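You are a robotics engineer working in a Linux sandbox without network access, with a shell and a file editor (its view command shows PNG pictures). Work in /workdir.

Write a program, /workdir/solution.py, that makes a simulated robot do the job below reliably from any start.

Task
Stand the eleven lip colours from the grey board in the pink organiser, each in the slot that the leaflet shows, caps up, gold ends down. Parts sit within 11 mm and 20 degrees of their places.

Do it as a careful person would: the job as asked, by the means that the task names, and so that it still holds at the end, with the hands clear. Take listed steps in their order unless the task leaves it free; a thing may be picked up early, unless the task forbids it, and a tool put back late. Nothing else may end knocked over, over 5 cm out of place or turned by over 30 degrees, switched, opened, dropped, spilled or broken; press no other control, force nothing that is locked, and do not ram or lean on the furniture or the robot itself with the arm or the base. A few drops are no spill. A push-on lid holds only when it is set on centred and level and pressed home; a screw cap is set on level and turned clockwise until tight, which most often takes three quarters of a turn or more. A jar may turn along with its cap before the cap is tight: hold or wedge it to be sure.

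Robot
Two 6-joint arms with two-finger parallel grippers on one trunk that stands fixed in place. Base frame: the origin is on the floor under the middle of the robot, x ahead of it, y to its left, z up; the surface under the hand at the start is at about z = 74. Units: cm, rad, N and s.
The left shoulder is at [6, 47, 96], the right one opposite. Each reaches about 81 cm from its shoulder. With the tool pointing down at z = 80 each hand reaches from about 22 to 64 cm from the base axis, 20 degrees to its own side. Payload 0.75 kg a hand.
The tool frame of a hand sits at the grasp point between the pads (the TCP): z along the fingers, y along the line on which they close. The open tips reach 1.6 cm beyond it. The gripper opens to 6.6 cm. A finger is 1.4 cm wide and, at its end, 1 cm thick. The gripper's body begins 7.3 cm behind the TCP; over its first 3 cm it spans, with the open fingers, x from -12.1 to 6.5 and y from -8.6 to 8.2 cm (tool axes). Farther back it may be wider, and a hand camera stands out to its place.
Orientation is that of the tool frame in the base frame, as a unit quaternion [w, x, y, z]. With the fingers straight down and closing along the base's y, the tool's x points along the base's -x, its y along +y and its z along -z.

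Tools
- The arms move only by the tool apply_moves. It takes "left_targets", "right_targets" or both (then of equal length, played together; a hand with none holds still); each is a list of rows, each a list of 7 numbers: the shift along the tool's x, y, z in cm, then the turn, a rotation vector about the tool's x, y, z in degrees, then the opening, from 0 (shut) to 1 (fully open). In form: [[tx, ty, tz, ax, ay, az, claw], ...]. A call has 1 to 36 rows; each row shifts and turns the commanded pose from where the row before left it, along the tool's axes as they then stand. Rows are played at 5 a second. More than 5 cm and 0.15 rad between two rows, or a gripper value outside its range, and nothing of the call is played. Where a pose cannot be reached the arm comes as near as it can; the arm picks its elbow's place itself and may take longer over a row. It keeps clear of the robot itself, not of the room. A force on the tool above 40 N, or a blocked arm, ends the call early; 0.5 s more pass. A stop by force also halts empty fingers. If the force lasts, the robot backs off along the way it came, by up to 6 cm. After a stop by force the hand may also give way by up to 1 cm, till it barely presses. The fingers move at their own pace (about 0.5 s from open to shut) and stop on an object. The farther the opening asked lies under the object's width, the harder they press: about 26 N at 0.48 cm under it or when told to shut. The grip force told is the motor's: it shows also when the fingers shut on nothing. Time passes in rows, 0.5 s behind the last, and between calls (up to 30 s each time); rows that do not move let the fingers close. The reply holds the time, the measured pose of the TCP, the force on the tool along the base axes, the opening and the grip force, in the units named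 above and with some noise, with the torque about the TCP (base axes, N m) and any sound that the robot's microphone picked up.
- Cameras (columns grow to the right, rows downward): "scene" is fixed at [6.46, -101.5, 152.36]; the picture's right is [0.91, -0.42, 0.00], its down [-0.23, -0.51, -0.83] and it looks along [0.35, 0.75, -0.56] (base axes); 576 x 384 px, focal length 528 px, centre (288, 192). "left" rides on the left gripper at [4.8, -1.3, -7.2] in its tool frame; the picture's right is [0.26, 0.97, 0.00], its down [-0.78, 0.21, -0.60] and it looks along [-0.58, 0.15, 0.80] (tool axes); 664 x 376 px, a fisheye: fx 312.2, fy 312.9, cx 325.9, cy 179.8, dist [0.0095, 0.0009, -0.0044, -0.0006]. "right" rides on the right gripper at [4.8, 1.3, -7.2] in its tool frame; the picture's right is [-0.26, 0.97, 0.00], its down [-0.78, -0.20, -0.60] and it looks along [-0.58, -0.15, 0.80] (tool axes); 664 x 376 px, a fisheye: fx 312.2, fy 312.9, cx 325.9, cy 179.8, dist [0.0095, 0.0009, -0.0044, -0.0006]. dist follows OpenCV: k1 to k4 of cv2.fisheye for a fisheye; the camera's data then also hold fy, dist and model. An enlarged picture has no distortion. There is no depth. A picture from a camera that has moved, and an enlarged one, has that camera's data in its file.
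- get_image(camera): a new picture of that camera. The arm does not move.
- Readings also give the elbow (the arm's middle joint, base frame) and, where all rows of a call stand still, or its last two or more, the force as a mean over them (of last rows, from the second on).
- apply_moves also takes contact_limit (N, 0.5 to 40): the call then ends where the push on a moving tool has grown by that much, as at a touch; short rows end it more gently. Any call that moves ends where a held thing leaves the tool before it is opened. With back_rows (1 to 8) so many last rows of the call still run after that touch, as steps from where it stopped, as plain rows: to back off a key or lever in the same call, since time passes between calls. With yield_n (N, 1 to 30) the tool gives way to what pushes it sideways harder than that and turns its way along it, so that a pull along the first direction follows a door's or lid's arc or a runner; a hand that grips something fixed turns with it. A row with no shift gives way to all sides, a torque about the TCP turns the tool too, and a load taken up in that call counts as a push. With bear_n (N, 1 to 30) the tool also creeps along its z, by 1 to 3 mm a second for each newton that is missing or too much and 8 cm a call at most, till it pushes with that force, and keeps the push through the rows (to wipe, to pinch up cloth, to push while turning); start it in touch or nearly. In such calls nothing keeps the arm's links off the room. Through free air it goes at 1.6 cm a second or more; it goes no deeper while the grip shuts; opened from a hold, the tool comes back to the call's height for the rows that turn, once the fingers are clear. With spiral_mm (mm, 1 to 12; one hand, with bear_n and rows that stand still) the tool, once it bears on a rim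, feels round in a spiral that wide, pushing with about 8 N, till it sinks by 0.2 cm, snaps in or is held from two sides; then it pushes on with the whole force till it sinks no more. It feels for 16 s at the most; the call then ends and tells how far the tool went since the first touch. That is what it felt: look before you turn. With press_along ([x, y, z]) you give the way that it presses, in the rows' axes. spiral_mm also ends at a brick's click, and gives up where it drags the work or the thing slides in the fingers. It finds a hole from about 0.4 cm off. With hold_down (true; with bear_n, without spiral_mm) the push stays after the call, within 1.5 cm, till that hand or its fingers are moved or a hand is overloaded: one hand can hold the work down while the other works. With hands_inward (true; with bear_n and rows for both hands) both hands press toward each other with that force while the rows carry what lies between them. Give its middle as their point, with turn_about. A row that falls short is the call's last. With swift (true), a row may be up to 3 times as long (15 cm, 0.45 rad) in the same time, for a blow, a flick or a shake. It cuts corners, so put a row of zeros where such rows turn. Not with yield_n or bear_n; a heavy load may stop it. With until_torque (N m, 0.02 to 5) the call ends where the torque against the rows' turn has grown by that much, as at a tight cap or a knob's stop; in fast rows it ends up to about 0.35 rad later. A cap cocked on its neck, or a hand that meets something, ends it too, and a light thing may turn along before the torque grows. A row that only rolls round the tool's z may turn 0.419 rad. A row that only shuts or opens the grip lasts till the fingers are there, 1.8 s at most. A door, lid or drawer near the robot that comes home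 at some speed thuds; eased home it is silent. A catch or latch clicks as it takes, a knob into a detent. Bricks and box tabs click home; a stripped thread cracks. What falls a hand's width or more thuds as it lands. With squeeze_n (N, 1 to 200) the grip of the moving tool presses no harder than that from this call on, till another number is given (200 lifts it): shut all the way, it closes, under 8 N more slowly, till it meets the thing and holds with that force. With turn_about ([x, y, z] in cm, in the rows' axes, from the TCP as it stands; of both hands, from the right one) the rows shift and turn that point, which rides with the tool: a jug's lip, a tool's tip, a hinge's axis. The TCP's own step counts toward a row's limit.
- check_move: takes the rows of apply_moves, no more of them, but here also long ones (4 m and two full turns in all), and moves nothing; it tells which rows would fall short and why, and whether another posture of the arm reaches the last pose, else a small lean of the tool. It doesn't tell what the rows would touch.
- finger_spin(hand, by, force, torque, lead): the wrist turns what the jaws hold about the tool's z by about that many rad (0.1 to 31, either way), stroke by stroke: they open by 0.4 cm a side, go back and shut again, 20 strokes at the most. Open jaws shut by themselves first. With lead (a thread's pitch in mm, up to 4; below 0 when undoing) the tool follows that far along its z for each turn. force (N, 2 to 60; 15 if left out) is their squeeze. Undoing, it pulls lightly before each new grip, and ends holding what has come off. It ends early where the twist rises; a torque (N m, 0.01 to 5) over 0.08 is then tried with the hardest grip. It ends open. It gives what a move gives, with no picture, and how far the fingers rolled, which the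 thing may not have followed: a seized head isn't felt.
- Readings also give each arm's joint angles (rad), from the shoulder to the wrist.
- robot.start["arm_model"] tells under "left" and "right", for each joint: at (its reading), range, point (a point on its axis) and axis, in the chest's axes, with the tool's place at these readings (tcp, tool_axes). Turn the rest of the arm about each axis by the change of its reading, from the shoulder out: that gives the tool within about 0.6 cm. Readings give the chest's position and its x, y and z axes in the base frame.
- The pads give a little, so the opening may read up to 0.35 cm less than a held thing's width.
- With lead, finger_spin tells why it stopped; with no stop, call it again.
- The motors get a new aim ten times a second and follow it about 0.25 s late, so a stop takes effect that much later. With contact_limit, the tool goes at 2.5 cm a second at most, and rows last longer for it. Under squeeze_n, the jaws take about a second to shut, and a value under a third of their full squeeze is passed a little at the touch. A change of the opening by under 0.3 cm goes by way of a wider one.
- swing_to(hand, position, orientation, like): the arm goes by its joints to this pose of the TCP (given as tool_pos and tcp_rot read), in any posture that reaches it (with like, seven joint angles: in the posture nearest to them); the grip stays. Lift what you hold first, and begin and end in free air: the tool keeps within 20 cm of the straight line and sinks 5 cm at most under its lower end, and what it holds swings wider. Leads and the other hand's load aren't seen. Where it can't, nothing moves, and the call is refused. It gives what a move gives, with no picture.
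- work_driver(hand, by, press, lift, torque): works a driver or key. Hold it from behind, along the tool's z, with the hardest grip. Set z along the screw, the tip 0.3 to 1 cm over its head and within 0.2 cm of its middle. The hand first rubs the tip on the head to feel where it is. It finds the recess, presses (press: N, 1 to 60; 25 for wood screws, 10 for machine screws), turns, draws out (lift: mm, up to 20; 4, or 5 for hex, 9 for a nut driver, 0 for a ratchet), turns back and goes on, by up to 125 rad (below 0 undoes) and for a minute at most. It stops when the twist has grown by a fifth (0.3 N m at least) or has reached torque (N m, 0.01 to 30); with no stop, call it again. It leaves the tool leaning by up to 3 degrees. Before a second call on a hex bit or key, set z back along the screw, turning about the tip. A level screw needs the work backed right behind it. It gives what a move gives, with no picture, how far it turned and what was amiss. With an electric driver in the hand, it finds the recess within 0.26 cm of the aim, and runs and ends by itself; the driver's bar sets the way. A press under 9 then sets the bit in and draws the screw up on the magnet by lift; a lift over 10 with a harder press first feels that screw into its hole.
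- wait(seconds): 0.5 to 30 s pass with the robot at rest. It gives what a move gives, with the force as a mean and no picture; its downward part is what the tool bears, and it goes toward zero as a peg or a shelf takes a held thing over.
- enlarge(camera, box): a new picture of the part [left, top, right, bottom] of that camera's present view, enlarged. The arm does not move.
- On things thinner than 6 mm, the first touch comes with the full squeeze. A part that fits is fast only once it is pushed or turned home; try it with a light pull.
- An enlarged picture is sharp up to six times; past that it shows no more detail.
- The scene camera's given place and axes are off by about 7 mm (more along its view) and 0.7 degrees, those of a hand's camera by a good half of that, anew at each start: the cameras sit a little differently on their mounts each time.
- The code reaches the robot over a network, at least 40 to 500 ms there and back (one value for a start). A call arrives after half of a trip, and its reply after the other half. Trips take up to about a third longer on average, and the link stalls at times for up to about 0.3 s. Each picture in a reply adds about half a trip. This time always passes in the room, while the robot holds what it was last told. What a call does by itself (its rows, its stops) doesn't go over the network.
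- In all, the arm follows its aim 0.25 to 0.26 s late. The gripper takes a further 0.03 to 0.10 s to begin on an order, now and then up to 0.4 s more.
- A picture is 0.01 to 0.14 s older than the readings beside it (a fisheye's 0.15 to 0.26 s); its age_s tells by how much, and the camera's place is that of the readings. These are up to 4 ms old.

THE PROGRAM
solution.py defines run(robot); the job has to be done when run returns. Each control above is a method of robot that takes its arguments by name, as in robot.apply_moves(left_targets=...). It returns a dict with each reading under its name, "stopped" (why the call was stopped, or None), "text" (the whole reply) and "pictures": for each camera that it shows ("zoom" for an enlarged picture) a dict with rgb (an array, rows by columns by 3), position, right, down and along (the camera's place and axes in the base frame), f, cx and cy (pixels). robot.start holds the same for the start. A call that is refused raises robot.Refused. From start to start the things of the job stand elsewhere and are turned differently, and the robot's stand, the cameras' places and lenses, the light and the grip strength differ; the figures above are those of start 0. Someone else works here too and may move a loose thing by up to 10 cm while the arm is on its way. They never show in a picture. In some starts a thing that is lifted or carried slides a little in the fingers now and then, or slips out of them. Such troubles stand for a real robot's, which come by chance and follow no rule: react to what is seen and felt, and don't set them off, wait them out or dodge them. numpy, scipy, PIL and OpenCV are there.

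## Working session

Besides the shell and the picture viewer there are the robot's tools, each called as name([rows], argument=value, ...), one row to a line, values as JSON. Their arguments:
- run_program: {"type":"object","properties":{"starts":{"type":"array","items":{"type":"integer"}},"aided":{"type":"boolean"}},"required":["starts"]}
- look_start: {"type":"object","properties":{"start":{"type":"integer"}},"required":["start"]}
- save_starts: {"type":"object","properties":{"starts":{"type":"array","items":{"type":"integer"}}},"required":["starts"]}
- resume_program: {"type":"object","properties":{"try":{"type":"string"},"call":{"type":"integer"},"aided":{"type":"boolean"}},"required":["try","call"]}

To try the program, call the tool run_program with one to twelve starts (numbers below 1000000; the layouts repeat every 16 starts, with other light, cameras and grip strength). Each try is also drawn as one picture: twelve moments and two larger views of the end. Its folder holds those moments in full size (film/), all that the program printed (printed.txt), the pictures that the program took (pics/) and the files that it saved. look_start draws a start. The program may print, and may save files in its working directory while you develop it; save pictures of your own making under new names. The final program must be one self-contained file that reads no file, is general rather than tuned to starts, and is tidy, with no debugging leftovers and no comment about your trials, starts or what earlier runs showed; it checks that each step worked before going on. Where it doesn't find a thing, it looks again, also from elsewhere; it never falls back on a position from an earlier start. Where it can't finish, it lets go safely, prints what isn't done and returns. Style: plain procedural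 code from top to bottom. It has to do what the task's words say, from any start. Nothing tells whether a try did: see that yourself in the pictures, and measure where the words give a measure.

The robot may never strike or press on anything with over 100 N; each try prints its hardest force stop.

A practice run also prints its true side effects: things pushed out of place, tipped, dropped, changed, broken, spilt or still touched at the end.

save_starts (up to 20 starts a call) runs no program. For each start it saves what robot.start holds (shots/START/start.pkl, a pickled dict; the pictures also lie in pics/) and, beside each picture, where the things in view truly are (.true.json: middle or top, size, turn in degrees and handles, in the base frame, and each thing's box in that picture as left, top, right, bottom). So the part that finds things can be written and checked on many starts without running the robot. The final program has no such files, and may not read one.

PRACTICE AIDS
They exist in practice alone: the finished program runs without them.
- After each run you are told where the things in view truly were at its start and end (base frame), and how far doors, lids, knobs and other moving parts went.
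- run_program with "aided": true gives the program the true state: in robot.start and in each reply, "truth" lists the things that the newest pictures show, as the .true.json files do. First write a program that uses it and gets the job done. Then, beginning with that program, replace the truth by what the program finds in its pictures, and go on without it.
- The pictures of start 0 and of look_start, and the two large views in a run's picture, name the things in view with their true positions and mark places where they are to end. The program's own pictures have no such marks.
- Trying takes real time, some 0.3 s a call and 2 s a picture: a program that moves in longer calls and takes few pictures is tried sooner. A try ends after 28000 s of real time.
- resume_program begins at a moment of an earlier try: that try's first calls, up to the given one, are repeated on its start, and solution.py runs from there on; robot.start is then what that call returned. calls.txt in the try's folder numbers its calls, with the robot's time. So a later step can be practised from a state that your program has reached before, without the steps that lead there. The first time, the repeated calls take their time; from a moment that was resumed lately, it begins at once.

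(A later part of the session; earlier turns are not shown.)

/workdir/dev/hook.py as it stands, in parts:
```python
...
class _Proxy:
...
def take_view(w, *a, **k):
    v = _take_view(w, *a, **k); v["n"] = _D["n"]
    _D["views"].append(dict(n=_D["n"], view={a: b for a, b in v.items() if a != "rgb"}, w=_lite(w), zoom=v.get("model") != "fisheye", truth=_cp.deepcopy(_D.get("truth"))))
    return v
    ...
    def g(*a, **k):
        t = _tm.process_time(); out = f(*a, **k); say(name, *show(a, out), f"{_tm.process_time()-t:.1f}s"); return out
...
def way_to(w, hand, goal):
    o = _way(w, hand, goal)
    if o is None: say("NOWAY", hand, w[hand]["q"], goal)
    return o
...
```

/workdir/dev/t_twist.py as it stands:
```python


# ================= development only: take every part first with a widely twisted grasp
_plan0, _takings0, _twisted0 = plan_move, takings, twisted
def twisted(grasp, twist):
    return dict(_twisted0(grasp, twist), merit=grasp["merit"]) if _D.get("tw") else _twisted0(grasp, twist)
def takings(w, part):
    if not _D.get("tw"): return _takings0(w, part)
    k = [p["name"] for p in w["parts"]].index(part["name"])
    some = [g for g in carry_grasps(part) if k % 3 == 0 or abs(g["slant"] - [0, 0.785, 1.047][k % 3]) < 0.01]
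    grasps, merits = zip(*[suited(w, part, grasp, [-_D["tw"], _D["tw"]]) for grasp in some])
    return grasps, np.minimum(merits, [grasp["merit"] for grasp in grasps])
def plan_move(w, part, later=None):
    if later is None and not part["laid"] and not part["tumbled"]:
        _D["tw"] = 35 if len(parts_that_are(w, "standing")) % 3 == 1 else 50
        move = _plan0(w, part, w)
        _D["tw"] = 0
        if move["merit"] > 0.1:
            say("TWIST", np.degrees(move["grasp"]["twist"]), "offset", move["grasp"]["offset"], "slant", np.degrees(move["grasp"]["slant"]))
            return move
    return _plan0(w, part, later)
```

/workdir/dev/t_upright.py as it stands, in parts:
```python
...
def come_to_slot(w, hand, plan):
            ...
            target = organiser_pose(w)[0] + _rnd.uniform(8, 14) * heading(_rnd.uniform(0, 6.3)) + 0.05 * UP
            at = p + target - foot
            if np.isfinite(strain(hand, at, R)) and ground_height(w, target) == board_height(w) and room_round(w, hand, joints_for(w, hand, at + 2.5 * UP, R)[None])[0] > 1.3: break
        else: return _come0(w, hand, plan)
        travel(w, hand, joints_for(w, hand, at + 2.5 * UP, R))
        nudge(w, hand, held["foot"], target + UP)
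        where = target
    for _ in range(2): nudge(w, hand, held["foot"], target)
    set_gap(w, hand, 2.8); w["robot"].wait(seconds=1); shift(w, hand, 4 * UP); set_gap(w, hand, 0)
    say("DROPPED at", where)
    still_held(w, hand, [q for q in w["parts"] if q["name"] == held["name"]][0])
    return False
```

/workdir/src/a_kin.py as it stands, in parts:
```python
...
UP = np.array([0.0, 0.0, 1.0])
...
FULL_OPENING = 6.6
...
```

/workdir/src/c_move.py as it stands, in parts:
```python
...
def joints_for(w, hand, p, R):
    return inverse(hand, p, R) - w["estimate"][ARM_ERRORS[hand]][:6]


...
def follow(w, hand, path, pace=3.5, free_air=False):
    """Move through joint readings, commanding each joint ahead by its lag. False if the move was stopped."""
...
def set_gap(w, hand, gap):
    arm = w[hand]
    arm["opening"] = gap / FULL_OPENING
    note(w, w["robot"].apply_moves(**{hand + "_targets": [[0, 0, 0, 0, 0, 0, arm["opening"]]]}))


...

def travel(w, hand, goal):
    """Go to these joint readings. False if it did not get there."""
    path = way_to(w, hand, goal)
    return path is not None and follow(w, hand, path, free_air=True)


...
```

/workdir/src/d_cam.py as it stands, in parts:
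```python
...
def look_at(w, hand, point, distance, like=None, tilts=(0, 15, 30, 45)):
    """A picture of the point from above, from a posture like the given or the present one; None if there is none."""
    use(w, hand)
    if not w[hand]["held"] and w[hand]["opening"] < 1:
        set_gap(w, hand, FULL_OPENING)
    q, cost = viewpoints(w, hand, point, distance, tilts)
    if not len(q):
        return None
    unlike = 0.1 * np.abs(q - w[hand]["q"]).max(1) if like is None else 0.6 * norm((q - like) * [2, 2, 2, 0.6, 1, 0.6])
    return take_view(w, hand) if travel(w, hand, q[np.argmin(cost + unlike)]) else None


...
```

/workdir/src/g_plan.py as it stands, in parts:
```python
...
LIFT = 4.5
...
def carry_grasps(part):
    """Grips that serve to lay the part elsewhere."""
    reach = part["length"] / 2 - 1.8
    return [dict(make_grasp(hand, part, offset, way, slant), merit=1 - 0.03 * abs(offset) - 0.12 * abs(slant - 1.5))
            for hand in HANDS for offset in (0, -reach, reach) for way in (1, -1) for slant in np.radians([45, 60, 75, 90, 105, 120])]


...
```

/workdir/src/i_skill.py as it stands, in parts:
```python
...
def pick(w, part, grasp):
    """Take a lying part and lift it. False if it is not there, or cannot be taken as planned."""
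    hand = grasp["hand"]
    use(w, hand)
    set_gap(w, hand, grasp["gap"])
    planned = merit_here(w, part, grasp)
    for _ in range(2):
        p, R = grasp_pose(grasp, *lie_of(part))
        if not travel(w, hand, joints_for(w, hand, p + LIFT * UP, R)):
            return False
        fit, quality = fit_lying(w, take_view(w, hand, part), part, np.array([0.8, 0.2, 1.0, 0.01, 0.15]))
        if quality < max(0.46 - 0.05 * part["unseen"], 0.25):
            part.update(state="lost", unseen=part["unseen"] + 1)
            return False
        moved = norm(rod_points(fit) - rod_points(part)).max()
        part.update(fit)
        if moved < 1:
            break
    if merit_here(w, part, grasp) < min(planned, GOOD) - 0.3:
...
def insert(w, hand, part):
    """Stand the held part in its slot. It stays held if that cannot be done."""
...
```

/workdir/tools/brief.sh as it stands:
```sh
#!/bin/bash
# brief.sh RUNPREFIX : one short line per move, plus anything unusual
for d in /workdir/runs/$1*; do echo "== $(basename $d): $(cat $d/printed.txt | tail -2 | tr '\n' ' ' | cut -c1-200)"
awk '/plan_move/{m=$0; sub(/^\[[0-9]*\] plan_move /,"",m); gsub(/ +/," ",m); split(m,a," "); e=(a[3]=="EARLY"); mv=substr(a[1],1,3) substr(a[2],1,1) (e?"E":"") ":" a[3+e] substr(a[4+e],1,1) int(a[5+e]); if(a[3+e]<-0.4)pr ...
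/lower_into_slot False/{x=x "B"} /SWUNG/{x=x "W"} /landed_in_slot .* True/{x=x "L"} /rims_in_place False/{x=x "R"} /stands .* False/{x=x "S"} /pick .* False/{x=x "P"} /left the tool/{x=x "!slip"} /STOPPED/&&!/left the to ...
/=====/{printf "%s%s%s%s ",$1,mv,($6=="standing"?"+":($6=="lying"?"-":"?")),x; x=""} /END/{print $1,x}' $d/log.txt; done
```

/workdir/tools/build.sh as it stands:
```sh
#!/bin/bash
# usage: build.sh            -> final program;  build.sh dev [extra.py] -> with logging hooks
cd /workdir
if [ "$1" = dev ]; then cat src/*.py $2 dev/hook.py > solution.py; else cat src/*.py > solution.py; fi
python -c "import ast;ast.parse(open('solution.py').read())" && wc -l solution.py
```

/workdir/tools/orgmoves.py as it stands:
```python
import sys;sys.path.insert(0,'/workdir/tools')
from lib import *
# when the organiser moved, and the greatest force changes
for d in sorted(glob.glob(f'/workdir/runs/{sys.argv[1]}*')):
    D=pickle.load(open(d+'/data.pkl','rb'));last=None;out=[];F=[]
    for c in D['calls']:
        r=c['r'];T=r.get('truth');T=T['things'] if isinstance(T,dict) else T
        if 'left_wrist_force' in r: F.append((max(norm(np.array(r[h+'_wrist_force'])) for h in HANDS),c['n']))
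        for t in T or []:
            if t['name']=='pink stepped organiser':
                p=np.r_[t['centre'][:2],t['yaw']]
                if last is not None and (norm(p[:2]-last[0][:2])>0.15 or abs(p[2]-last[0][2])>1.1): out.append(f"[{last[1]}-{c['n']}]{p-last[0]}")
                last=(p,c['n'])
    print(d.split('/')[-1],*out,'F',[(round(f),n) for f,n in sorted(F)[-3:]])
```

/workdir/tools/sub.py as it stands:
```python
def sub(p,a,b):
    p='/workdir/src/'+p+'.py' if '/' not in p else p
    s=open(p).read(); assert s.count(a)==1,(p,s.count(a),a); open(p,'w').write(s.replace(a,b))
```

run_program(starts=[178,183,188], aided=true)

```text
start 178: the program crashed; ended at 227 s after 94 calls; force stops 0; side effects: none; picture: runs/026_start178/film.png
truly, at the start (base frame, cm): pink stepped organiser middle [44.4, -7.2, 77.7], turned -42.0 degrees; red lip gloss middle [43.0, -27.2, 75.7], turned -97.0 degrees; yellow lip gloss middle [56.7, 14.4, 75.7], turned -84.0 degrees; purple lip gloss middle [42.9, 3.0, 75.7], turned 81.0 degrees; green lip gloss middle [56.3, -21.6, 75.7], turned 94.0 degrees; blue lip tint middle [55.5, -33.2, 75.7], turned -101.0 degrees; orange lip tint middle [42.7, 14.8, 75.7], turned -101.0 degrees; pink lip tint middle [56.9, 2.6, 75.7], turned -93.0 degrees; teal lip tint middle [41.9, -21.2, 75.7], turned -80.0 degrees; black lipstick middle [43.2, 8.8, 75.8], turned -86.0 degrees; white lipstick middle [41.3, -33.5, 75.8], turned 77.0 degrees; brown lipstick middle [56.4, 8.4, 75.8], turned 100.0 degrees; grey felt board middle [49.3, -9.3, 74.4], turned -91.0 degrees
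truly, at the end (base frame, cm): pink stepped organiser middle [44.4, -7.2, 77.7], turned -42.0 degrees; red lip gloss middle [43.0, -27.2, 75.7], turned -97.0 degrees; yellow lip gloss middle [56.7, 14.4, 75.7], turned -84.0 degrees; purple lip gloss middle [42.9, 3.0, 75.7], turned 81.0 degrees; green lip gloss middle [49.1, -7.7, 82.9], turned -21.0 degrees; blue lip tint middle [55.5, -33.2, 75.7], turned -101.0 degrees; orange lip tint middle [42.7, 14.8, 75.7], turned -101.0 degrees; pink lip tint middle [56.9, 2.6, 75.7], turned -93.0 degrees; teal lip tint middle [41.9, -21.2, 75.7], turned -80.0 degrees; black lipstick middle [43.2, 8.8, 75.8], turned -86.0 degrees; white lipstick middle [41.3, -33.5, 75.8], turned 77.0 degrees; brown lipstick middle [56.4, 8.4, 75.8], turned 100.0 degrees; grey felt board middle [49.3, -9.3, 74.4], turned -91.0 degrees; organiser leaflet middle [78.8, -13.4, 87.3], turned -89.0 degrees
Traceback (most recent call last):
  File "solution.py", line 1970, in run
    try: _run(_Proxy(robot))
         ~~~~^^^^^^^^^^^^^^^
  File "solution.py", line 1857, in run
    fill_organiser(w)
    ~~~~~~~~~~~~~~^^^
  File "solution.py", line 1843, in fill_organiser
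    stand(w, part)
    ~~~~~^^^^^^^^^
  File "solution.py", line 1828, in stand
    move, misses = plan_move(w, part), part["misses"]
                   ~~~~~~~~~^^^^^^^^^
  File "solution.py", line 1923, in g
    t = _tm.process_time(); out = f(*a, **k); say(name, *show(a, out), f"{_tm.process_time()-t:.1f}s"); return out
                                  ~^^^^^^^^^
  File "solution.py", line 1882, in plan_move
    move = _plan0(w, part, w)
  File "solution.py", line 1395, in plan_move
    merits = np.minimum(here, onward(first).max(1)) + 0.05 * (np.maximum(here, -9) - 1) - 0.08 - 0.03 * len(part["laid"])
             ~~~~~~~~~~^^^^^^^^^^^^^^^^^^^^^^^^^^^^
ValueError: operands could not be broadcast together with shapes (12,) (72,)

start 183: the program crashed; ended at 256 s after 106 calls; force stops 0; side effects: none; picture: runs/026_start183/film.png
truly, at the start (base frame, cm): pink stepped organiser middle [48.5, -3.7, 77.7], turned -15.0 degrees; red lip gloss middle [45.5, -19.0, 75.7], turned -97.0 degrees; yellow lip gloss middle [59.1, 22.6, 75.7], turned -84.0 degrees; purple lip gloss middle [45.4, 11.2, 75.7], turned 81.0 degrees; green lip gloss middle [58.8, -13.4, 75.7], turned 94.0 degrees; blue lip tint middle [58.0, -25.0, 75.7], turned -101.0 degrees; orange lip tint middle [45.1, 23.0, 75.7], turned -101.0 degrees; pink lip tint middle [59.3, 10.8, 75.7], turned -93.0 degrees; teal lip tint middle [44.4, -13.0, 75.7], turned -80.0 degrees; black lipstick middle [45.6, 17.0, 75.8], turned -86.0 degrees; white lipstick middle [43.8, -25.3, 75.8], turned 77.0 degrees; brown lipstick middle [58.8, 16.6, 75.8], turned 100.0 degrees; grey felt board middle [51.8, -1.1, 74.4], turned -91.0 degrees; white washing basket middle [62.5, 44.0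, 78.5], turned 180.0 degrees; lilac t-shirt middle [64.8, 44.8, 78.8]
truly, at the end (base frame, cm): pink stepped organiser middle [48.5, -3.7, 77.7], turned -15.0 degrees; red lip gloss middle [45.5, -19.0, 75.7], turned -97.0 degrees; yellow lip gloss middle [59.1, 22.6, 75.7], turned -84.0 degrees; purple lip gloss middle [45.4, 11.2, 75.7], turned 81.0 degrees; green lip gloss middle [52.8, -2.2, 82.9], turned -15.0 degrees; blue lip tint middle [58.0, -25.0, 75.7], turned -101.0 degrees; orange lip tint middle [45.1, 23.0, 75.7], turned -101.0 degrees; pink lip tint middle [59.3, 10.8, 75.7], turned -93.0 degrees; teal lip tint middle [44.4, -13.0, 75.7], turned -80.0 degrees; black lipstick middle [45.6, 17.0, 75.8], turned -86.0 degrees; white lipstick middle [43.8, -25.3, 75.8], turned 77.0 degrees; brown lipstick middle [58.8, 16.6, 75.8], turned 100.0 degrees; grey felt board middle [51.8, -1.1, 74.4], turned -91.0 degrees; organiser leaflet middle [84.1, 3.3, 87.3], turned -107.0 degrees
Traceback (most recent call last):
  File "solution.py", line 1970, in run
    try: _run(_Proxy(robot))
         ~~~~^^^^^^^^^^^^^^^
  File "solution.py", line 1857, in run
    fill_organiser(w)
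    ~~~~~~~~~~~~~~^^^
  File "solution.py", line 1843, in fill_organiser
    stand(w, part)
    ~~~~~^^^^^^^^^
  File "solution.py", line 1828, in stand
    move, misses = plan_move(w, part), part["misses"]
                   ~~~~~~~~~^^^^^^^^^
  File "solution.py", line 1923, in g
    t = _tm.process_time(); out = f(*a, **k); say(name, *show(a, out), f"{_tm.process_time()-t:.1f}s"); return out
                                  ~^^^^^^^^^
  File "solution.py", line 1882, in plan_move
    move = _plan0(w, part, w)
  File "solution.py", line 1395, in plan_move
    merits = np.minimum(here, onward(first).max(1)) + 0.05 * (np.maximum(here, -9) - 1) - 0.08 - 0.03 * len(part["laid"])
             ~~~~~~~~~~^^^^^^^^^^^^^^^^^^^^^^^^^^^^
ValueError: operands could not be broadcast together with shapes (12,) (72,)

start 188: the program crashed; ended at 212 s after 78 calls; force stops 0; side effects: none; picture: runs/026_start188/film.png
truly, at the start (base frame, cm): pink stepped organiser middle [51.2, -6.9, 77.7], turned 172.0 degrees; red lip gloss middle [38.0, -25.7, 75.7], turned -93.0 degrees; yellow lip gloss middle [49.1, 16.6, 75.7], turned -80.0 degrees; purple lip gloss middle [36.0, 4.4, 75.7], turned 85.0 degrees; green lip gloss middle [50.9, -19.3, 75.7], turned 98.0 degrees; blue lip tint middle [50.9, -31.0, 75.7], turned -97.0 degrees; orange lip tint middle [35.1, 16.2, 75.7], turned -97.0 degrees; pink lip tint middle [50.0, 4.8, 75.7], turned -89.0 degrees; teal lip tint middle [36.5, -19.8, 75.7], turned -76.0 degrees; black lipstick middle [36.0, 10.2, 75.8], turned -82.0 degrees; white lipstick middle [36.7, -32.1, 75.8], turned 81.0 degrees; brown lipstick middle [49.2, 10.6, 75.8], turned 104.0 degrees; grey felt board middle [43.2, -7.5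, 74.4], turned -87.0 degrees; lilac t-shirt middle [54.7, 39.8, 78.8]; white washing basket middle [52.5, 39.0, 78.5], turned -180.0 degrees
truly, at the end (base frame, cm): pink stepped organiser middle [51.2, -6.9, 77.7], turned 172.0 degrees; red lip gloss middle [54.9, -10.4, 82.9], turned -108.0 degrees; yellow lip gloss middle [49.1, 16.6, 75.7], turned -80.0 degrees; purple lip gloss middle [36.0, 4.4, 75.7], turned 85.0 degrees; green lip gloss middle [50.9, -19.3, 75.7], turned 98.0 degrees; blue lip tint middle [50.9, -31.0, 75.7], turned -97.0 degrees; orange lip tint middle [35.1, 16.2, 75.7], turned -97.0 degrees; pink lip tint middle [50.0, 4.8, 75.7], turned -89.0 degrees; teal lip tint middle [36.5, -19.8, 75.7], turned -76.0 degrees; black lipstick middle [36.0, 10.2, 75.8], turned -82.0 degrees; white lipstick middle [36.7, -32.1, 75.8], turned 81.0 degrees; brown lipstick middle [49.2, 10.6, 75.8], turned 104.0 degrees; grey felt board middle [43.2, -7.5, 74.4], turned -87.0 degrees; organiser leaflet middle [78.0, -6.2, 87.3], turned -81.0 degrees; white washing basket middle [52.5, 39.0, 78.5], turned -180.0 degrees; lilac t-shirt middle [54.7, 39.8, 78.8]
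Traceback (most recent call last):
  File "solution.py", line 1970, in run
    try: _run(_Proxy(robot))
         ~~~~^^^^^^^^^^^^^^^
  File "solution.py", line 1857, in run
    fill_organiser(w)
    ~~~~~~~~~~~~~~^^^
  File "solution.py", line 1843, in fill_organiser
    stand(w, part)
    ~~~~~^^^^^^^^^
  File "solution.py", line 1828, in stand
    move, misses = plan_move(w, part), part["misses"]
                   ~~~~~~~~~^^^^^^^^^
  File "solution.py", line 1923, in g
    t = _tm.process_time(); out = f(*a, **k); say(name, *show(a, out), f"{_tm.process_time()-t:.1f}s"); return out
                                  ~^^^^^^^^^
  File "solution.py", line 1882, in plan_move
    move = _plan0(w, part, w)
  File "solution.py", line 1395, in plan_move
    merits = np.minimum(here, onward(first).max(1)) + 0.05 * (np.maximum(here, -9) - 1) - 0.08 - 0.03 * len(part["laid"])
             ~~~~~~~~~~^^^^^^^^^^^^^^^^^^^^^^^^^^^^
ValueError: operands could not be broadcast together with shapes (12,) (72,)
```

```bash
cd /workdir && python - <<'E'
import sys;sys.path.insert(0,'tools')
from sub import sub
sub('c_move','''def travel(w, hand, goal):
    """Go to these joint readings. False if it did not get there."""
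    path = way_to(w, hand, goal)
    return path is not None and follow(w, hand, path, free_air=True)
''','''def travel(w, hand, goal, gap=None):
    """Go to these joint readings; the fingers narrow to the gap before, or widen to it after. False if it did not get there."""
    wider = 0 if gap is None else gap / FULL_OPENING - w[hand]["opening"]
    if wider < 0:
        set_gap(w, hand, gap)
    path = way_to(w, hand, goal)
    arrived = path is not None and follow(w, hand, path, free_air=True)
    if wider > 0 and arrived:
        set_gap(w, hand, gap)
    return arrived
''')
sub('d_cam','''    if not w[hand]["held"] and w[hand]["opening"] < 1:
        set_gap(w, hand, FULL_OPENING)
''','')
sub('d_cam','''    return take_view(w, hand) if travel(w, hand, q[np.argmin(cost + unlike)]) else None''',
'''    arrived = travel(w, hand, q[np.argmin(cost + unlike)], None if w[hand]["held"] else FULL_OPENING)
    return take_view(w, hand) if arrived else None''')
sub('i_skill','''    set_gap(w, hand, grasp["gap"])
    planned''','''    planned''')
sub('i_skill','''        if not travel(w, hand, joints_for(w, hand, p + LIFT * UP, R)):
            return False
        fit,''','''        if not travel(w, hand, joints_for(w, hand, p + LIFT * UP, R), grasp["gap"]):
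            return False
        fit,''')
sub('i_skill','''    set_gap(w, hand, 0)
    if not travel(w, hand, joints_for(w, hand, stroke["p"][0], stroke["R"])):''','''    if not travel(w, hand, joints_for(w, hand, stroke["p"][0], stroke["R"]), 0):''')
sub('/workdir/dev/t_twist.py','''    some = [g for g in carry_grasps(part) if k % 3 == 0 or abs(g["slant"] - [0, 0.785, 1.047][k % 3]) < 0.01]
''','''    some = [g if k % 3 == 0 or abs(g["slant"] - [0, 0.785, 1.047][k % 3]) < 0.01 else dict(g, merit=0.3) for g in carry_grasps(part)]
''')
E
tools/build.sh dev dev/t_twist.py
```

```text
1977 solution.py
```

run_program(starts=[178,183,188], aided=true)

```text
start 178: the program ran to its end; ended at 1302 s after 522 calls; force stops 0; side effects: none; picture: runs/027_start178/film.png
truly, at the start (base frame, cm): pink stepped organiser middle [44.4, -7.2, 77.7], turned -42.0 degrees; red lip gloss middle [43.0, -27.2, 75.7], turned -97.0 degrees; yellow lip gloss middle [56.7, 14.4, 75.7], turned -84.0 degrees; purple lip gloss middle [42.9, 3.0, 75.7], turned 81.0 degrees; green lip gloss middle [56.3, -21.6, 75.7], turned 94.0 degrees; blue lip tint middle [55.5, -33.2, 75.7], turned -101.0 degrees; orange lip tint middle [42.7, 14.8, 75.7], turned -101.0 degrees; pink lip tint middle [56.9, 2.6, 75.7], turned -93.0 degrees; teal lip tint middle [41.9, -21.2, 75.7], turned -80.0 degrees; black lipstick middle [43.2, 8.8, 75.8], turned -86.0 degrees; white lipstick middle [41.3, -33.5, 75.8], turned 77.0 degrees; brown lipstick middle [56.4, 8.4, 75.8], turned 100.0 degrees; grey felt board middle [49.3, -9.3, 74.4], turned -91.0 degrees
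truly, at the end (base frame, cm): pink stepped organiser middle [44.4, -7.2, 77.7], turned -42.0 degrees; red lip gloss middle [43.1, -2.4, 82.9], turned -83.0 degrees; yellow lip gloss middle [45.2, -4.0, 82.9], turned 156.0 degrees; purple lip gloss middle [47.1, -5.9, 82.9], turned -85.0 degrees; green lip gloss middle [48.9, -7.9, 82.9], turned -20.0 degrees; blue lip tint middle [41.3, -4.5, 80.8], turned -132.0 degrees; orange lip tint middle [43.6, -6.2, 80.8], turned -132.0 degrees; pink lip tint middle [45.5, -8.0, 80.8], turned -133.0 degrees; teal lip tint middle [47.4, -9.9, 80.8], turned -32.0 degrees; black lipstick middle [43.2, 8.8, 75.8], turned -86.0 degrees; white lipstick middle [41.3, -33.5, 75.8], turned 77.0 degrees; brown lipstick middle [45.7, -11.9, 78.9], turned -21.0 degrees
Not in the organiser: black lipstick, white lipstick

start 183: the program ran to its end; ended at 1172 s after 533 calls; force stops 0; side effects: none; picture: runs/027_start183/film.png
truly, at the start (base frame, cm): pink stepped organiser middle [48.5, -3.7, 77.7], turned -15.0 degrees; red lip gloss middle [45.5, -19.0, 75.7], turned -97.0 degrees; yellow lip gloss middle [59.1, 22.6, 75.7], turned -84.0 degrees; purple lip gloss middle [45.4, 11.2, 75.7], turned 81.0 degrees; green lip gloss middle [58.8, -13.4, 75.7], turned 94.0 degrees; blue lip tint middle [58.0, -25.0, 75.7], turned -101.0 degrees; orange lip tint middle [45.1, 23.0, 75.7], turned -101.0 degrees; pink lip tint middle [59.3, 10.8, 75.7], turned -93.0 degrees; teal lip tint middle [44.4, -13.0, 75.7], turned -80.0 degrees; black lipstick middle [45.6, 17.0, 75.8], turned -86.0 degrees; white lipstick middle [43.8, -25.3, 75.8], turned 77.0 degrees; brown lipstick middle [58.8, 16.6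, 75.8], turned 100.0 degrees; grey felt board middle [51.8, -1.1, 74.4], turned -91.0 degrees; white washing basket middle [62.5, 44.0, 78.5], turned 180.0 degrees; lilac t-shirt middle [64.8, 44.8, 78.8]
truly, at the end (base frame, cm): pink stepped organiser middle [48.5, -3.7, 77.7], turned -15.0 degrees; red lip gloss middle [45.4, 0.1, 82.9], turned -65.0 degrees; yellow lip gloss middle [48.1, -0.8, 82.9], turned -86.0 degrees; purple lip gloss middle [50.6, -1.4, 82.9], turned -95.0 degrees; green lip gloss middle [52.9, -2.0, 82.9], turned 6.0 degrees; blue lip tint middle [44.7, -2.5, 80.8], turned -14.0 degrees; orange lip tint middle [47.3, -3.2, 80.8], turned -103.0 degrees; pink lip tint middle [50.0, -4.0, 80.8], turned -15.0 degrees; teal lip tint middle [52.4, -4.7, 80.8], turned -12.0 degrees; black lipstick middle [43.9, -5.3, 78.9], turned -5.0 degrees; white lipstick middle [46.6, -6.0, 78.9], turned 23.0 degrees; brown lipstick middle [51.8, -7.2, 78.9], turned -15.0 degrees
All eleven lip colours stand in their slots.

start 188: the program ran to its end; ended at 1330 s after 501 calls; force stops 0; side effects: none; picture: runs/027_start188/film.png
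truly, at the start (base frame, cm): pink stepped organiser middle [51.2, -6.9, 77.7], turned 172.0 degrees; red lip gloss middle [38.0, -25.7, 75.7], turned -93.0 degrees; yellow lip gloss middle [49.1, 16.6, 75.7], turned -80.0 degrees; purple lip gloss middle [36.0, 4.4, 75.7], turned 85.0 degrees; green lip gloss middle [50.9, -19.3, 75.7], turned 98.0 degrees; blue lip tint middle [50.9, -31.0, 75.7], turned -97.0 degrees; orange lip tint middle [35.1, 16.2, 75.7], turned -97.0 degrees; pink lip tint middle [50.0, 4.8, 75.7], turned -89.0 degrees; teal lip tint middle [36.5, -19.8, 75.7], turned -76.0 degrees; black lipstick middle [36.0, 10.2, 75.8], turned -82.0 degrees; white lipstick middle [36.7, -32.1, 75.8], turned 81.0 degrees; brown lipstick middle [49.2, 10.6, 75.8], turned 104.0 degrees; grey felt board middle [43.2, -7.5, 74.4], turned -87.0 degrees; lilac t-shirt middle [54.7, 39.8, 78.8]; white washing basket middle [52.5, 39.0, 78.5], turned -180.0 degrees
truly, at the end (base frame, cm): pink stepped organiser middle [51.2, -6.9, 77.7], turned 172.0 degrees; red lip gloss middle [55.1, -9.9, 82.9], turned -111.0 degrees; yellow lip gloss middle [52.3, -9.8, 82.9], turned -107.0 degrees; purple lip gloss middle [49.5, -9.4, 82.9], turned -120.0 degrees; green lip gloss middle [46.8, -9.1, 82.9], turned -117.0 degrees; blue lip tint middle [55.1, -7.7, 80.8], turned -105.0 degrees; orange lip tint middle [52.4, -7.3, 80.8], turned 180.0 degrees; pink lip tint middle [49.8, -6.6, 80.8], turned 179.0 degrees; teal lip tint middle [47.2, -6.5, 80.8], turned 175.0 degrees; black lipstick middle [55.5, -4.8, 78.9], turned -164.0 degrees; white lipstick middle [52.8, -4.4, 78.9], turned -158.0 degrees; brown lipstick middle [47.4, -3.8, 78.9], turned 175.0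 degrees; lilac t-shirt middle [54.7, 39.8, 78.8]; white washing basket middle [52.5, 39.0, 78.5], turned -180.0 degrees; folded lilac t-shirt middle [46.9, -58.4, 76.9], turned -89.0 degrees
All eleven lip colours stand in their slots.
```

```bash
cd /workdir; tools/build.sh dev; tools/brief.sh 027; for d in runs/027*; do echo $d; awk '/TWIST/{t=$0;on=1;g="";next} on==1&&/set_gap .* 0 /{g=$5} on==1&&/ pick /{p=$5} on==1&&/make_move/{on=2;st=$6} on==2&&/fit_rod/{print t, "gap",g,p,st,"|",$5,$6,$7,$8,$9,$10,$11,$12,$13,$14,$15,$16,$17;on=0}' $d/log.txt | cut -c1-170; done; tail -42 runs/027_start178/log.txt | cut -c1-180; python tools/orgmoves.py 027
```

```text
1956 solution.py
== 027_start178: Not in the organiser: black lipstick, white lipstick 
[62]greg:0.9r90? [93]greg:0.98r55+!slip// [131]purg:0.91r45+//////////// [135]yelg:0.18l75?P [152]yelg:0.01l45-/ [169]yelg:0.63r120- [192]yelg:0.92r75+ [206]redg:0.89r90- [231]redg:0.98r55+ [245]teat:0.73r45- [270]teat:0.81r65+ [286]pint:-0.02l60- [297]pint:0.28r60?!slip!snd [325]pint:0.42r45+// [340]orat:0.12l60- [353]orat:0.31l90- [381]orat:0.43l55+ [410]blut:0.63r45-^ [435]blut:0.72r55+ blal:-0.46l45(giveup) whil:-0.68l60(giveup) [450]brol:0.18l60- [474]brol:0.92r55+ blal:-0.46l45(giveup) whil:-0.68l60(giveup) blal:-0.46l45(giveup) whil:-0.68l60(giveup) [522] ^
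== 027_start183: All eleven lip colours stand in their slots. 
[84]greg:0.89r75- [107]greg:0.99r55+ [122]purg:0.85l60- [145]purg:0.96l55+ [159]yelg:0.18l75- [182]yelg:0.92l65+ [208]redg:0.92r75+ [222]teat:0.74r45- [245]teat:0.99r55+ [261]pint:0.55l75- [265]pint:0.65r45?P [295]pint:0.67r45+// [310]orat:0.59l60- [316]orat:0.72r45-P [343]orat:0.55l55+ [371]blut:0.67r45-^ [396]blut:0.76r55+ [412]blal:0.85l60- [439]blal:0.94r45+ [453]whil:0.89r90- [476]whil:0.97r55+ [491]brol:0.59l45- [518]brol:0.95r45+ [533] 
== 027_start188: All eleven lip colours stand in their slots. 
[77]redg:0.96r55+ [92]yelg:0.18l90- [118]yelg:0.96r55+ [132]purg:0.73r60- [159]purg:0.95l65+ [174]greg:0.88r90- [197]greg:0.96r55+ [212]teat:0.82r45- [236]teat:0.93l55+ [250]pint:0.61l90- [278]pint:0.7l55+ [293]orat:0.28l60- [321]orat:0.37l55+ [337]blut:0.13r45- [364]blut:0.2l45+ [379]blal:0.86r60- [405]blal:0.96l55+ [420]whil:0.75r90- [444]whil:0.84l45+ [447]brol:0.82l45-P [460]brol:0.82l45- [485]brol:0.99l55+ [501] 
runs/027_start178
[52] TWIST -50.0 offset 0 slant 90.0 gap 1.66 True lost | lying 0.59 top [-0.19 0. -0.18] foot [ 0.21 0. -0.17] T [0.21
[131] TWIST 50.0 offset -3.5 slant 75.0 gap  False lost | lying 0.73 top [ 0.18 -0. -0.21] foot [-0.79 -0. -0.16] T [
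[192] TWIST 50.0 offset 0 slant 90.0 gap 1.68 True lying | lying 0.71 top [0.07 0.17 0.28] foot [-0.21 0.17 0.28] T [-0.08 -0.
[231] TWIST -35.0 offset 0 slant 45.0 gap 1.68 True lying | lying 0.61 top [ 0.13 0.03 -0.72] foot [-0.03 0.05 -0.72] T [0.06
[325] TWIST 50.0 offset -2.6 slant 60.0 gap 1.68 True lying | lying 0.47 top [0.16 0.02 0.04] foot [-0.11 0.03 0.04] T [-1.57 -0.07
[395] TWIST -35.0 offset 0 slant 45.0 gap 1.69 True lying | lying 0.69 top [0.06 0.01 0.4 ] foot [0.11 0.01 0.4 ] T
[435] TWIST -50.0 offset 0 slant 60.0 gap 1.89 True lying | lying 0.64 top [-0.3 0.01 -0.94] foot [-0.31 0.01 -0.94] T [ 0.13
runs/027_start183
[67] TWIST 50.0 offset 0 slant 75.0 gap 1.68 True lying | lying 0.67 top [ 0.28 0.02 -0.47] foot [ 0.15 0.02 -0.47] T
[107] TWIST 35.0 offset 0 slant 60.0 gap 1.64 True lying | lying 0.66 top [ 0.19 0.05 -0.15] foot [ 0.26 0.05 -0.15] T
[145] TWIST 50.0 offset -3.5 slant 75.0 gap 1.66 True lying | lying 0.73 top [0.06 0.01 1.23] foot [0.01 0.01 1.23] T [-0. -0.07
[208] TWIST -35.0 offset -2.6 slant 45.0 gap 1.7 True lying | lying 0.64 top [ 0.22 -0. -0.71] foot [ 0.29 0. -0.71] T
[245] TWIST -50.0 offset -2.6 slant 75.0 gap 1.7 True lying | lying 0.36 top [ 0.54 -0.05 0.63] foot [ 0.05 -0.04 0.64] T
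[295] TWIST -50.0 offset 2.6 slant 60.0 gap 1.69 True lying | lying 0.72 top [-0.06 0.02 -1.47] foot [-0.04 0.02 -1.47] T [0.03 0.03
[357] TWIST -35.0 offset 0 slant 45.0 gap 1.68 True lying | lying 0.61 top [-0.18 0.04 -0.27] foot [-0.03 0.05 -0.27] T [-0.06 -0.
[396] TWIST 50.0 offset 0 slant 60.0 gap 1.91 True lying | lying 0.6 top [0.03 0.06 0.13] foot [-0.03 0.07 0.13] T [0.05 0.05
[439] TWIST -50.0 offset 0 slant 90.0 gap 1.93 True lying | lying 0.79 top [-0.01 0.09 0.32] foot [-0.11 0.1 0.32] T [-0.01 -0.06
[476] TWIST 35.0 offset 1.95 slant 45.0 gap 1.89 True lying | lying 0.65 top [ 0.16 0.08 -1.13] foot [-0.06 0.09 -1.13] T [-0.05
runs/027_start188
[77] TWIST -35.0 offset 0 slant 90.0 gap 1.64 True lying | lying 0.76 top [-0.02 0.08 -0.15] foot [ 0.15 0.09 -0.15] T [
[118] TWIST -50.0 offset 3.5 slant 60.0 gap 1.68 True lying | lying 0.72 top [-0.14 0.05 -1.65] foot [ 0.4 0.05 -1.63] T [-0.04
[159] TWIST 50.0 offset 0 slant 90.0 gap 1.64 True lying | lying 0.68 top [ 0.17 0.12 -0.27] foot [ 0.1 0.12 -0.27] T
[197] TWIST -35.0 offset 0 slant 45.0 gap 1.65 True lying | lying 0.65 top [-0.05 -0.04 -0.38] foot [-0.04 -0.04 -0.38] T [ 0.2
[236] TWIST -50.0 offset -2.6 slant 90.0 gap 1.7 True lying | lying 0.66 top [-0.3 -0.01 1.18] foot [-0.12 0.04 1.18] T [ 0.03
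[278] TWIST 50.0 offset -2.6 slant 60.0 gap 1.71 True lying | lying 0.71 top [0.1 0.05 1.23] foot [-0.01 0.05 1.23] T [-0.06 -0.25
[321] TWIST -35.0 offset 0 slant 45.0 gap 1.69 True lying | lying 0.62 top [-0.19 0. -0.3 ] foot [-0.11 0. -0.3 ] T
[364] TWIST 50.0 offset 0 slant 60.0 gap 1.9 True lying | lying 0.71 top [-0.22 0.1 0.34] foot [-0.26 0.1 0.34] T [-0.13 -0.15
[405] TWIST -50.0 offset 0 slant 90.0 gap 1.89 True lying | lying 0.78 top [-0.16 0.01 -0.01] foot [-0.07 0. -0.01] T [0.17 0.05
[447] TWIST -35.0 offset 0 slant 45.0 gap 1.91 True lying | lying 0.69 top [-0.01 0.15 -0.45] foot [ 0.11 0.15 -0.45] T [-0.15
[502] fit_rod red gloss standing 0.62 top [-0.13  0.11 -0.02] foot [-0.08 -0.12 -0.01] T [ 0.02 -0.02 -0.01] 0.4s
[502] stands red gloss True [-0.01  0.01] 0.5s
[503] fit_rod yellow gloss standing 0.58 top [-0.15  0.31 -0.05] foot [-0.13  0.24 -0.05] T [ 0.09  0.01 -0.05] 0.5s
[503] stands yellow gloss True [-0.02  0.03] 0.5s
[504] fit_rod purple gloss standing 0.56 top [-0.15  0.17  0.06] foot [-0.13  0.    0.06] T [ 0.06 -0.04  0.06] 0.5s
[504] stands purple gloss True [-0.02  0.02] 0.5s
[505] fit_rod green gloss standing 0.65 top [-0.18 -0.1   0.07] foot [-0.25 -0.11  0.07] T [0.08 0.06 0.07] 0.5s
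[505] stands green gloss True [-0.02 -0.01] 0.5s
[506] fit_rod blue tint standing 0.72 top [ 0.04  0.06 -0.07] foot [-0.01 -0.24 -0.07] T [ 0.04 -0.07 -0.07] 0.6s
[506] stands blue tint True [0.01 0.01] 0.6s
[507] fit_rod orange tint standing 0.73 top [0.14 0.34 0.  ] foot [0.12 0.29 0.  ] T [0.1  0.05 0.  ] 0.5s
[507] stands orange tint True [0.02 0.05] 0.6s
[508] fit_rod pink tint standing 0.71 top [-0.05  0.17  0.3 ] foot [0.02 0.21 0.3 ] T [0.02 0.05 0.3 ] 1.7s
[508] stands pink tint True [-0.01  0.02] 1.7s
[509] fit_rod teal tint standing 0.68 top [0.06 0.12 0.  ] foot [0.02 0.24 0.  ] T [0.16 0.1  0.  ] 0.4s
[509] stands teal tint True [0.01 0.02] 0.4s
[510] fit_rod brown lipstick standing 0.6 top [ 0.42  0.26 -0.59] foot [-0.49 -0.02 -0.53] T [-0.04  0.1  -0.51] 0.3s
[510] stands brown lipstick True [0.08 0.05] 0.4s
[510] plan_move black lipstick  -0.46 left 45.0 [ 43.71   2.6  345.  ] 7.2s
[510] plan_push black lipstick None 1.4s
[510] plan_move white lipstick  -0.68 left 60.0 [41.92 14.64  0.  ] 18.3s
[510] plan_push white lipstick None 20.4s
[512] fit_organiser 1.35 [-0.02 -0.    0.  ] -0.01 0.2s
[513] fit_rod red gloss standing 0.63 top [-0.13  0.15 -0.1 ] foot [-0.08 -0.03 -0.1 ] T [ 0.06  0.03 -0.1 ] 0.5s
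[513] stands red gloss True [-0.01  0.02] 0.6s
[514] fit_rod yellow gloss standing 0.57 top [-0.14  0.3  -0.01] foot [-0.11  0.27 -0.01] T [ 0.1   0.   -0.01] 0.6s
[514] stands yellow gloss True [-0.01  0.03] 0.6s
[515] fit_rod purple gloss standing 0.56 top [-0.08  0.22 -0.01] foot [-0.09  0.13 -0.01] T [ 0.16 -0.01 -0.01] 0.7s
[515] stands purple gloss True [-0.01  0.02] 0.7s
[516] fit_rod green gloss standing 0.66 top [-0.21 -0.13  0.12] foot [-0.21 -0.08  0.12] T [0.09 0.06 0.12] 0.4s
[516] stands green gloss True [-0.02 -0.01] 0.4s
[517] fit_rod blue tint standing 0.73 top [ 0.05  0.06 -0.06] foot [-0.01 -0.23 -0.05] T [ 0.05 -0.07 -0.06] 0.5s
[517] stands blue tint True [0.01 0.01] 0.6s
[518] fit_rod orange tint standing 0.63 top [ 0.18  0.36 -0.03] foot [ 0.04  0.04 -0.03] T [ 0.01 -0.02 -0.03] 0.6s
[518] stands orange tint True [0.02 0.05] 0.6s
[519] fit_rod pink tint standing 0.65 top [ 0.1   0.28 -0.05] foot [ 0.04  0.19 -0.05] T [ 0.11  0.02 -0.05] 1.8s
[519] stands pink tint True [0.01 0.04] 1.8s
[520] fit_rod teal tint standing 0.66 top [ 0.1   0.14 -0.09] foot [ 0.07  0.28 -0.08] T [ 0.21  0.09 -0.09] 0.4s
[520] stands teal tint True [0.01 0.02] 0.5s
[521] fit_rod brown lipstick standing 0.6 top [ 0.4   0.25 -0.37] foot [-0.49 -0.   -0.31] T [-0.05  0.11 -0.29] 0.3s
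[521] stands brown lipstick True [0.07 0.04] 0.4s
[522] END
027_start178 F [(9, 346), (9, 459), (9, 43)]
027_start183 F [(10, 479), (10, 315), (10, 37)]
027_start188 F [(8, 219), (9, 37), (9, 243)]
```

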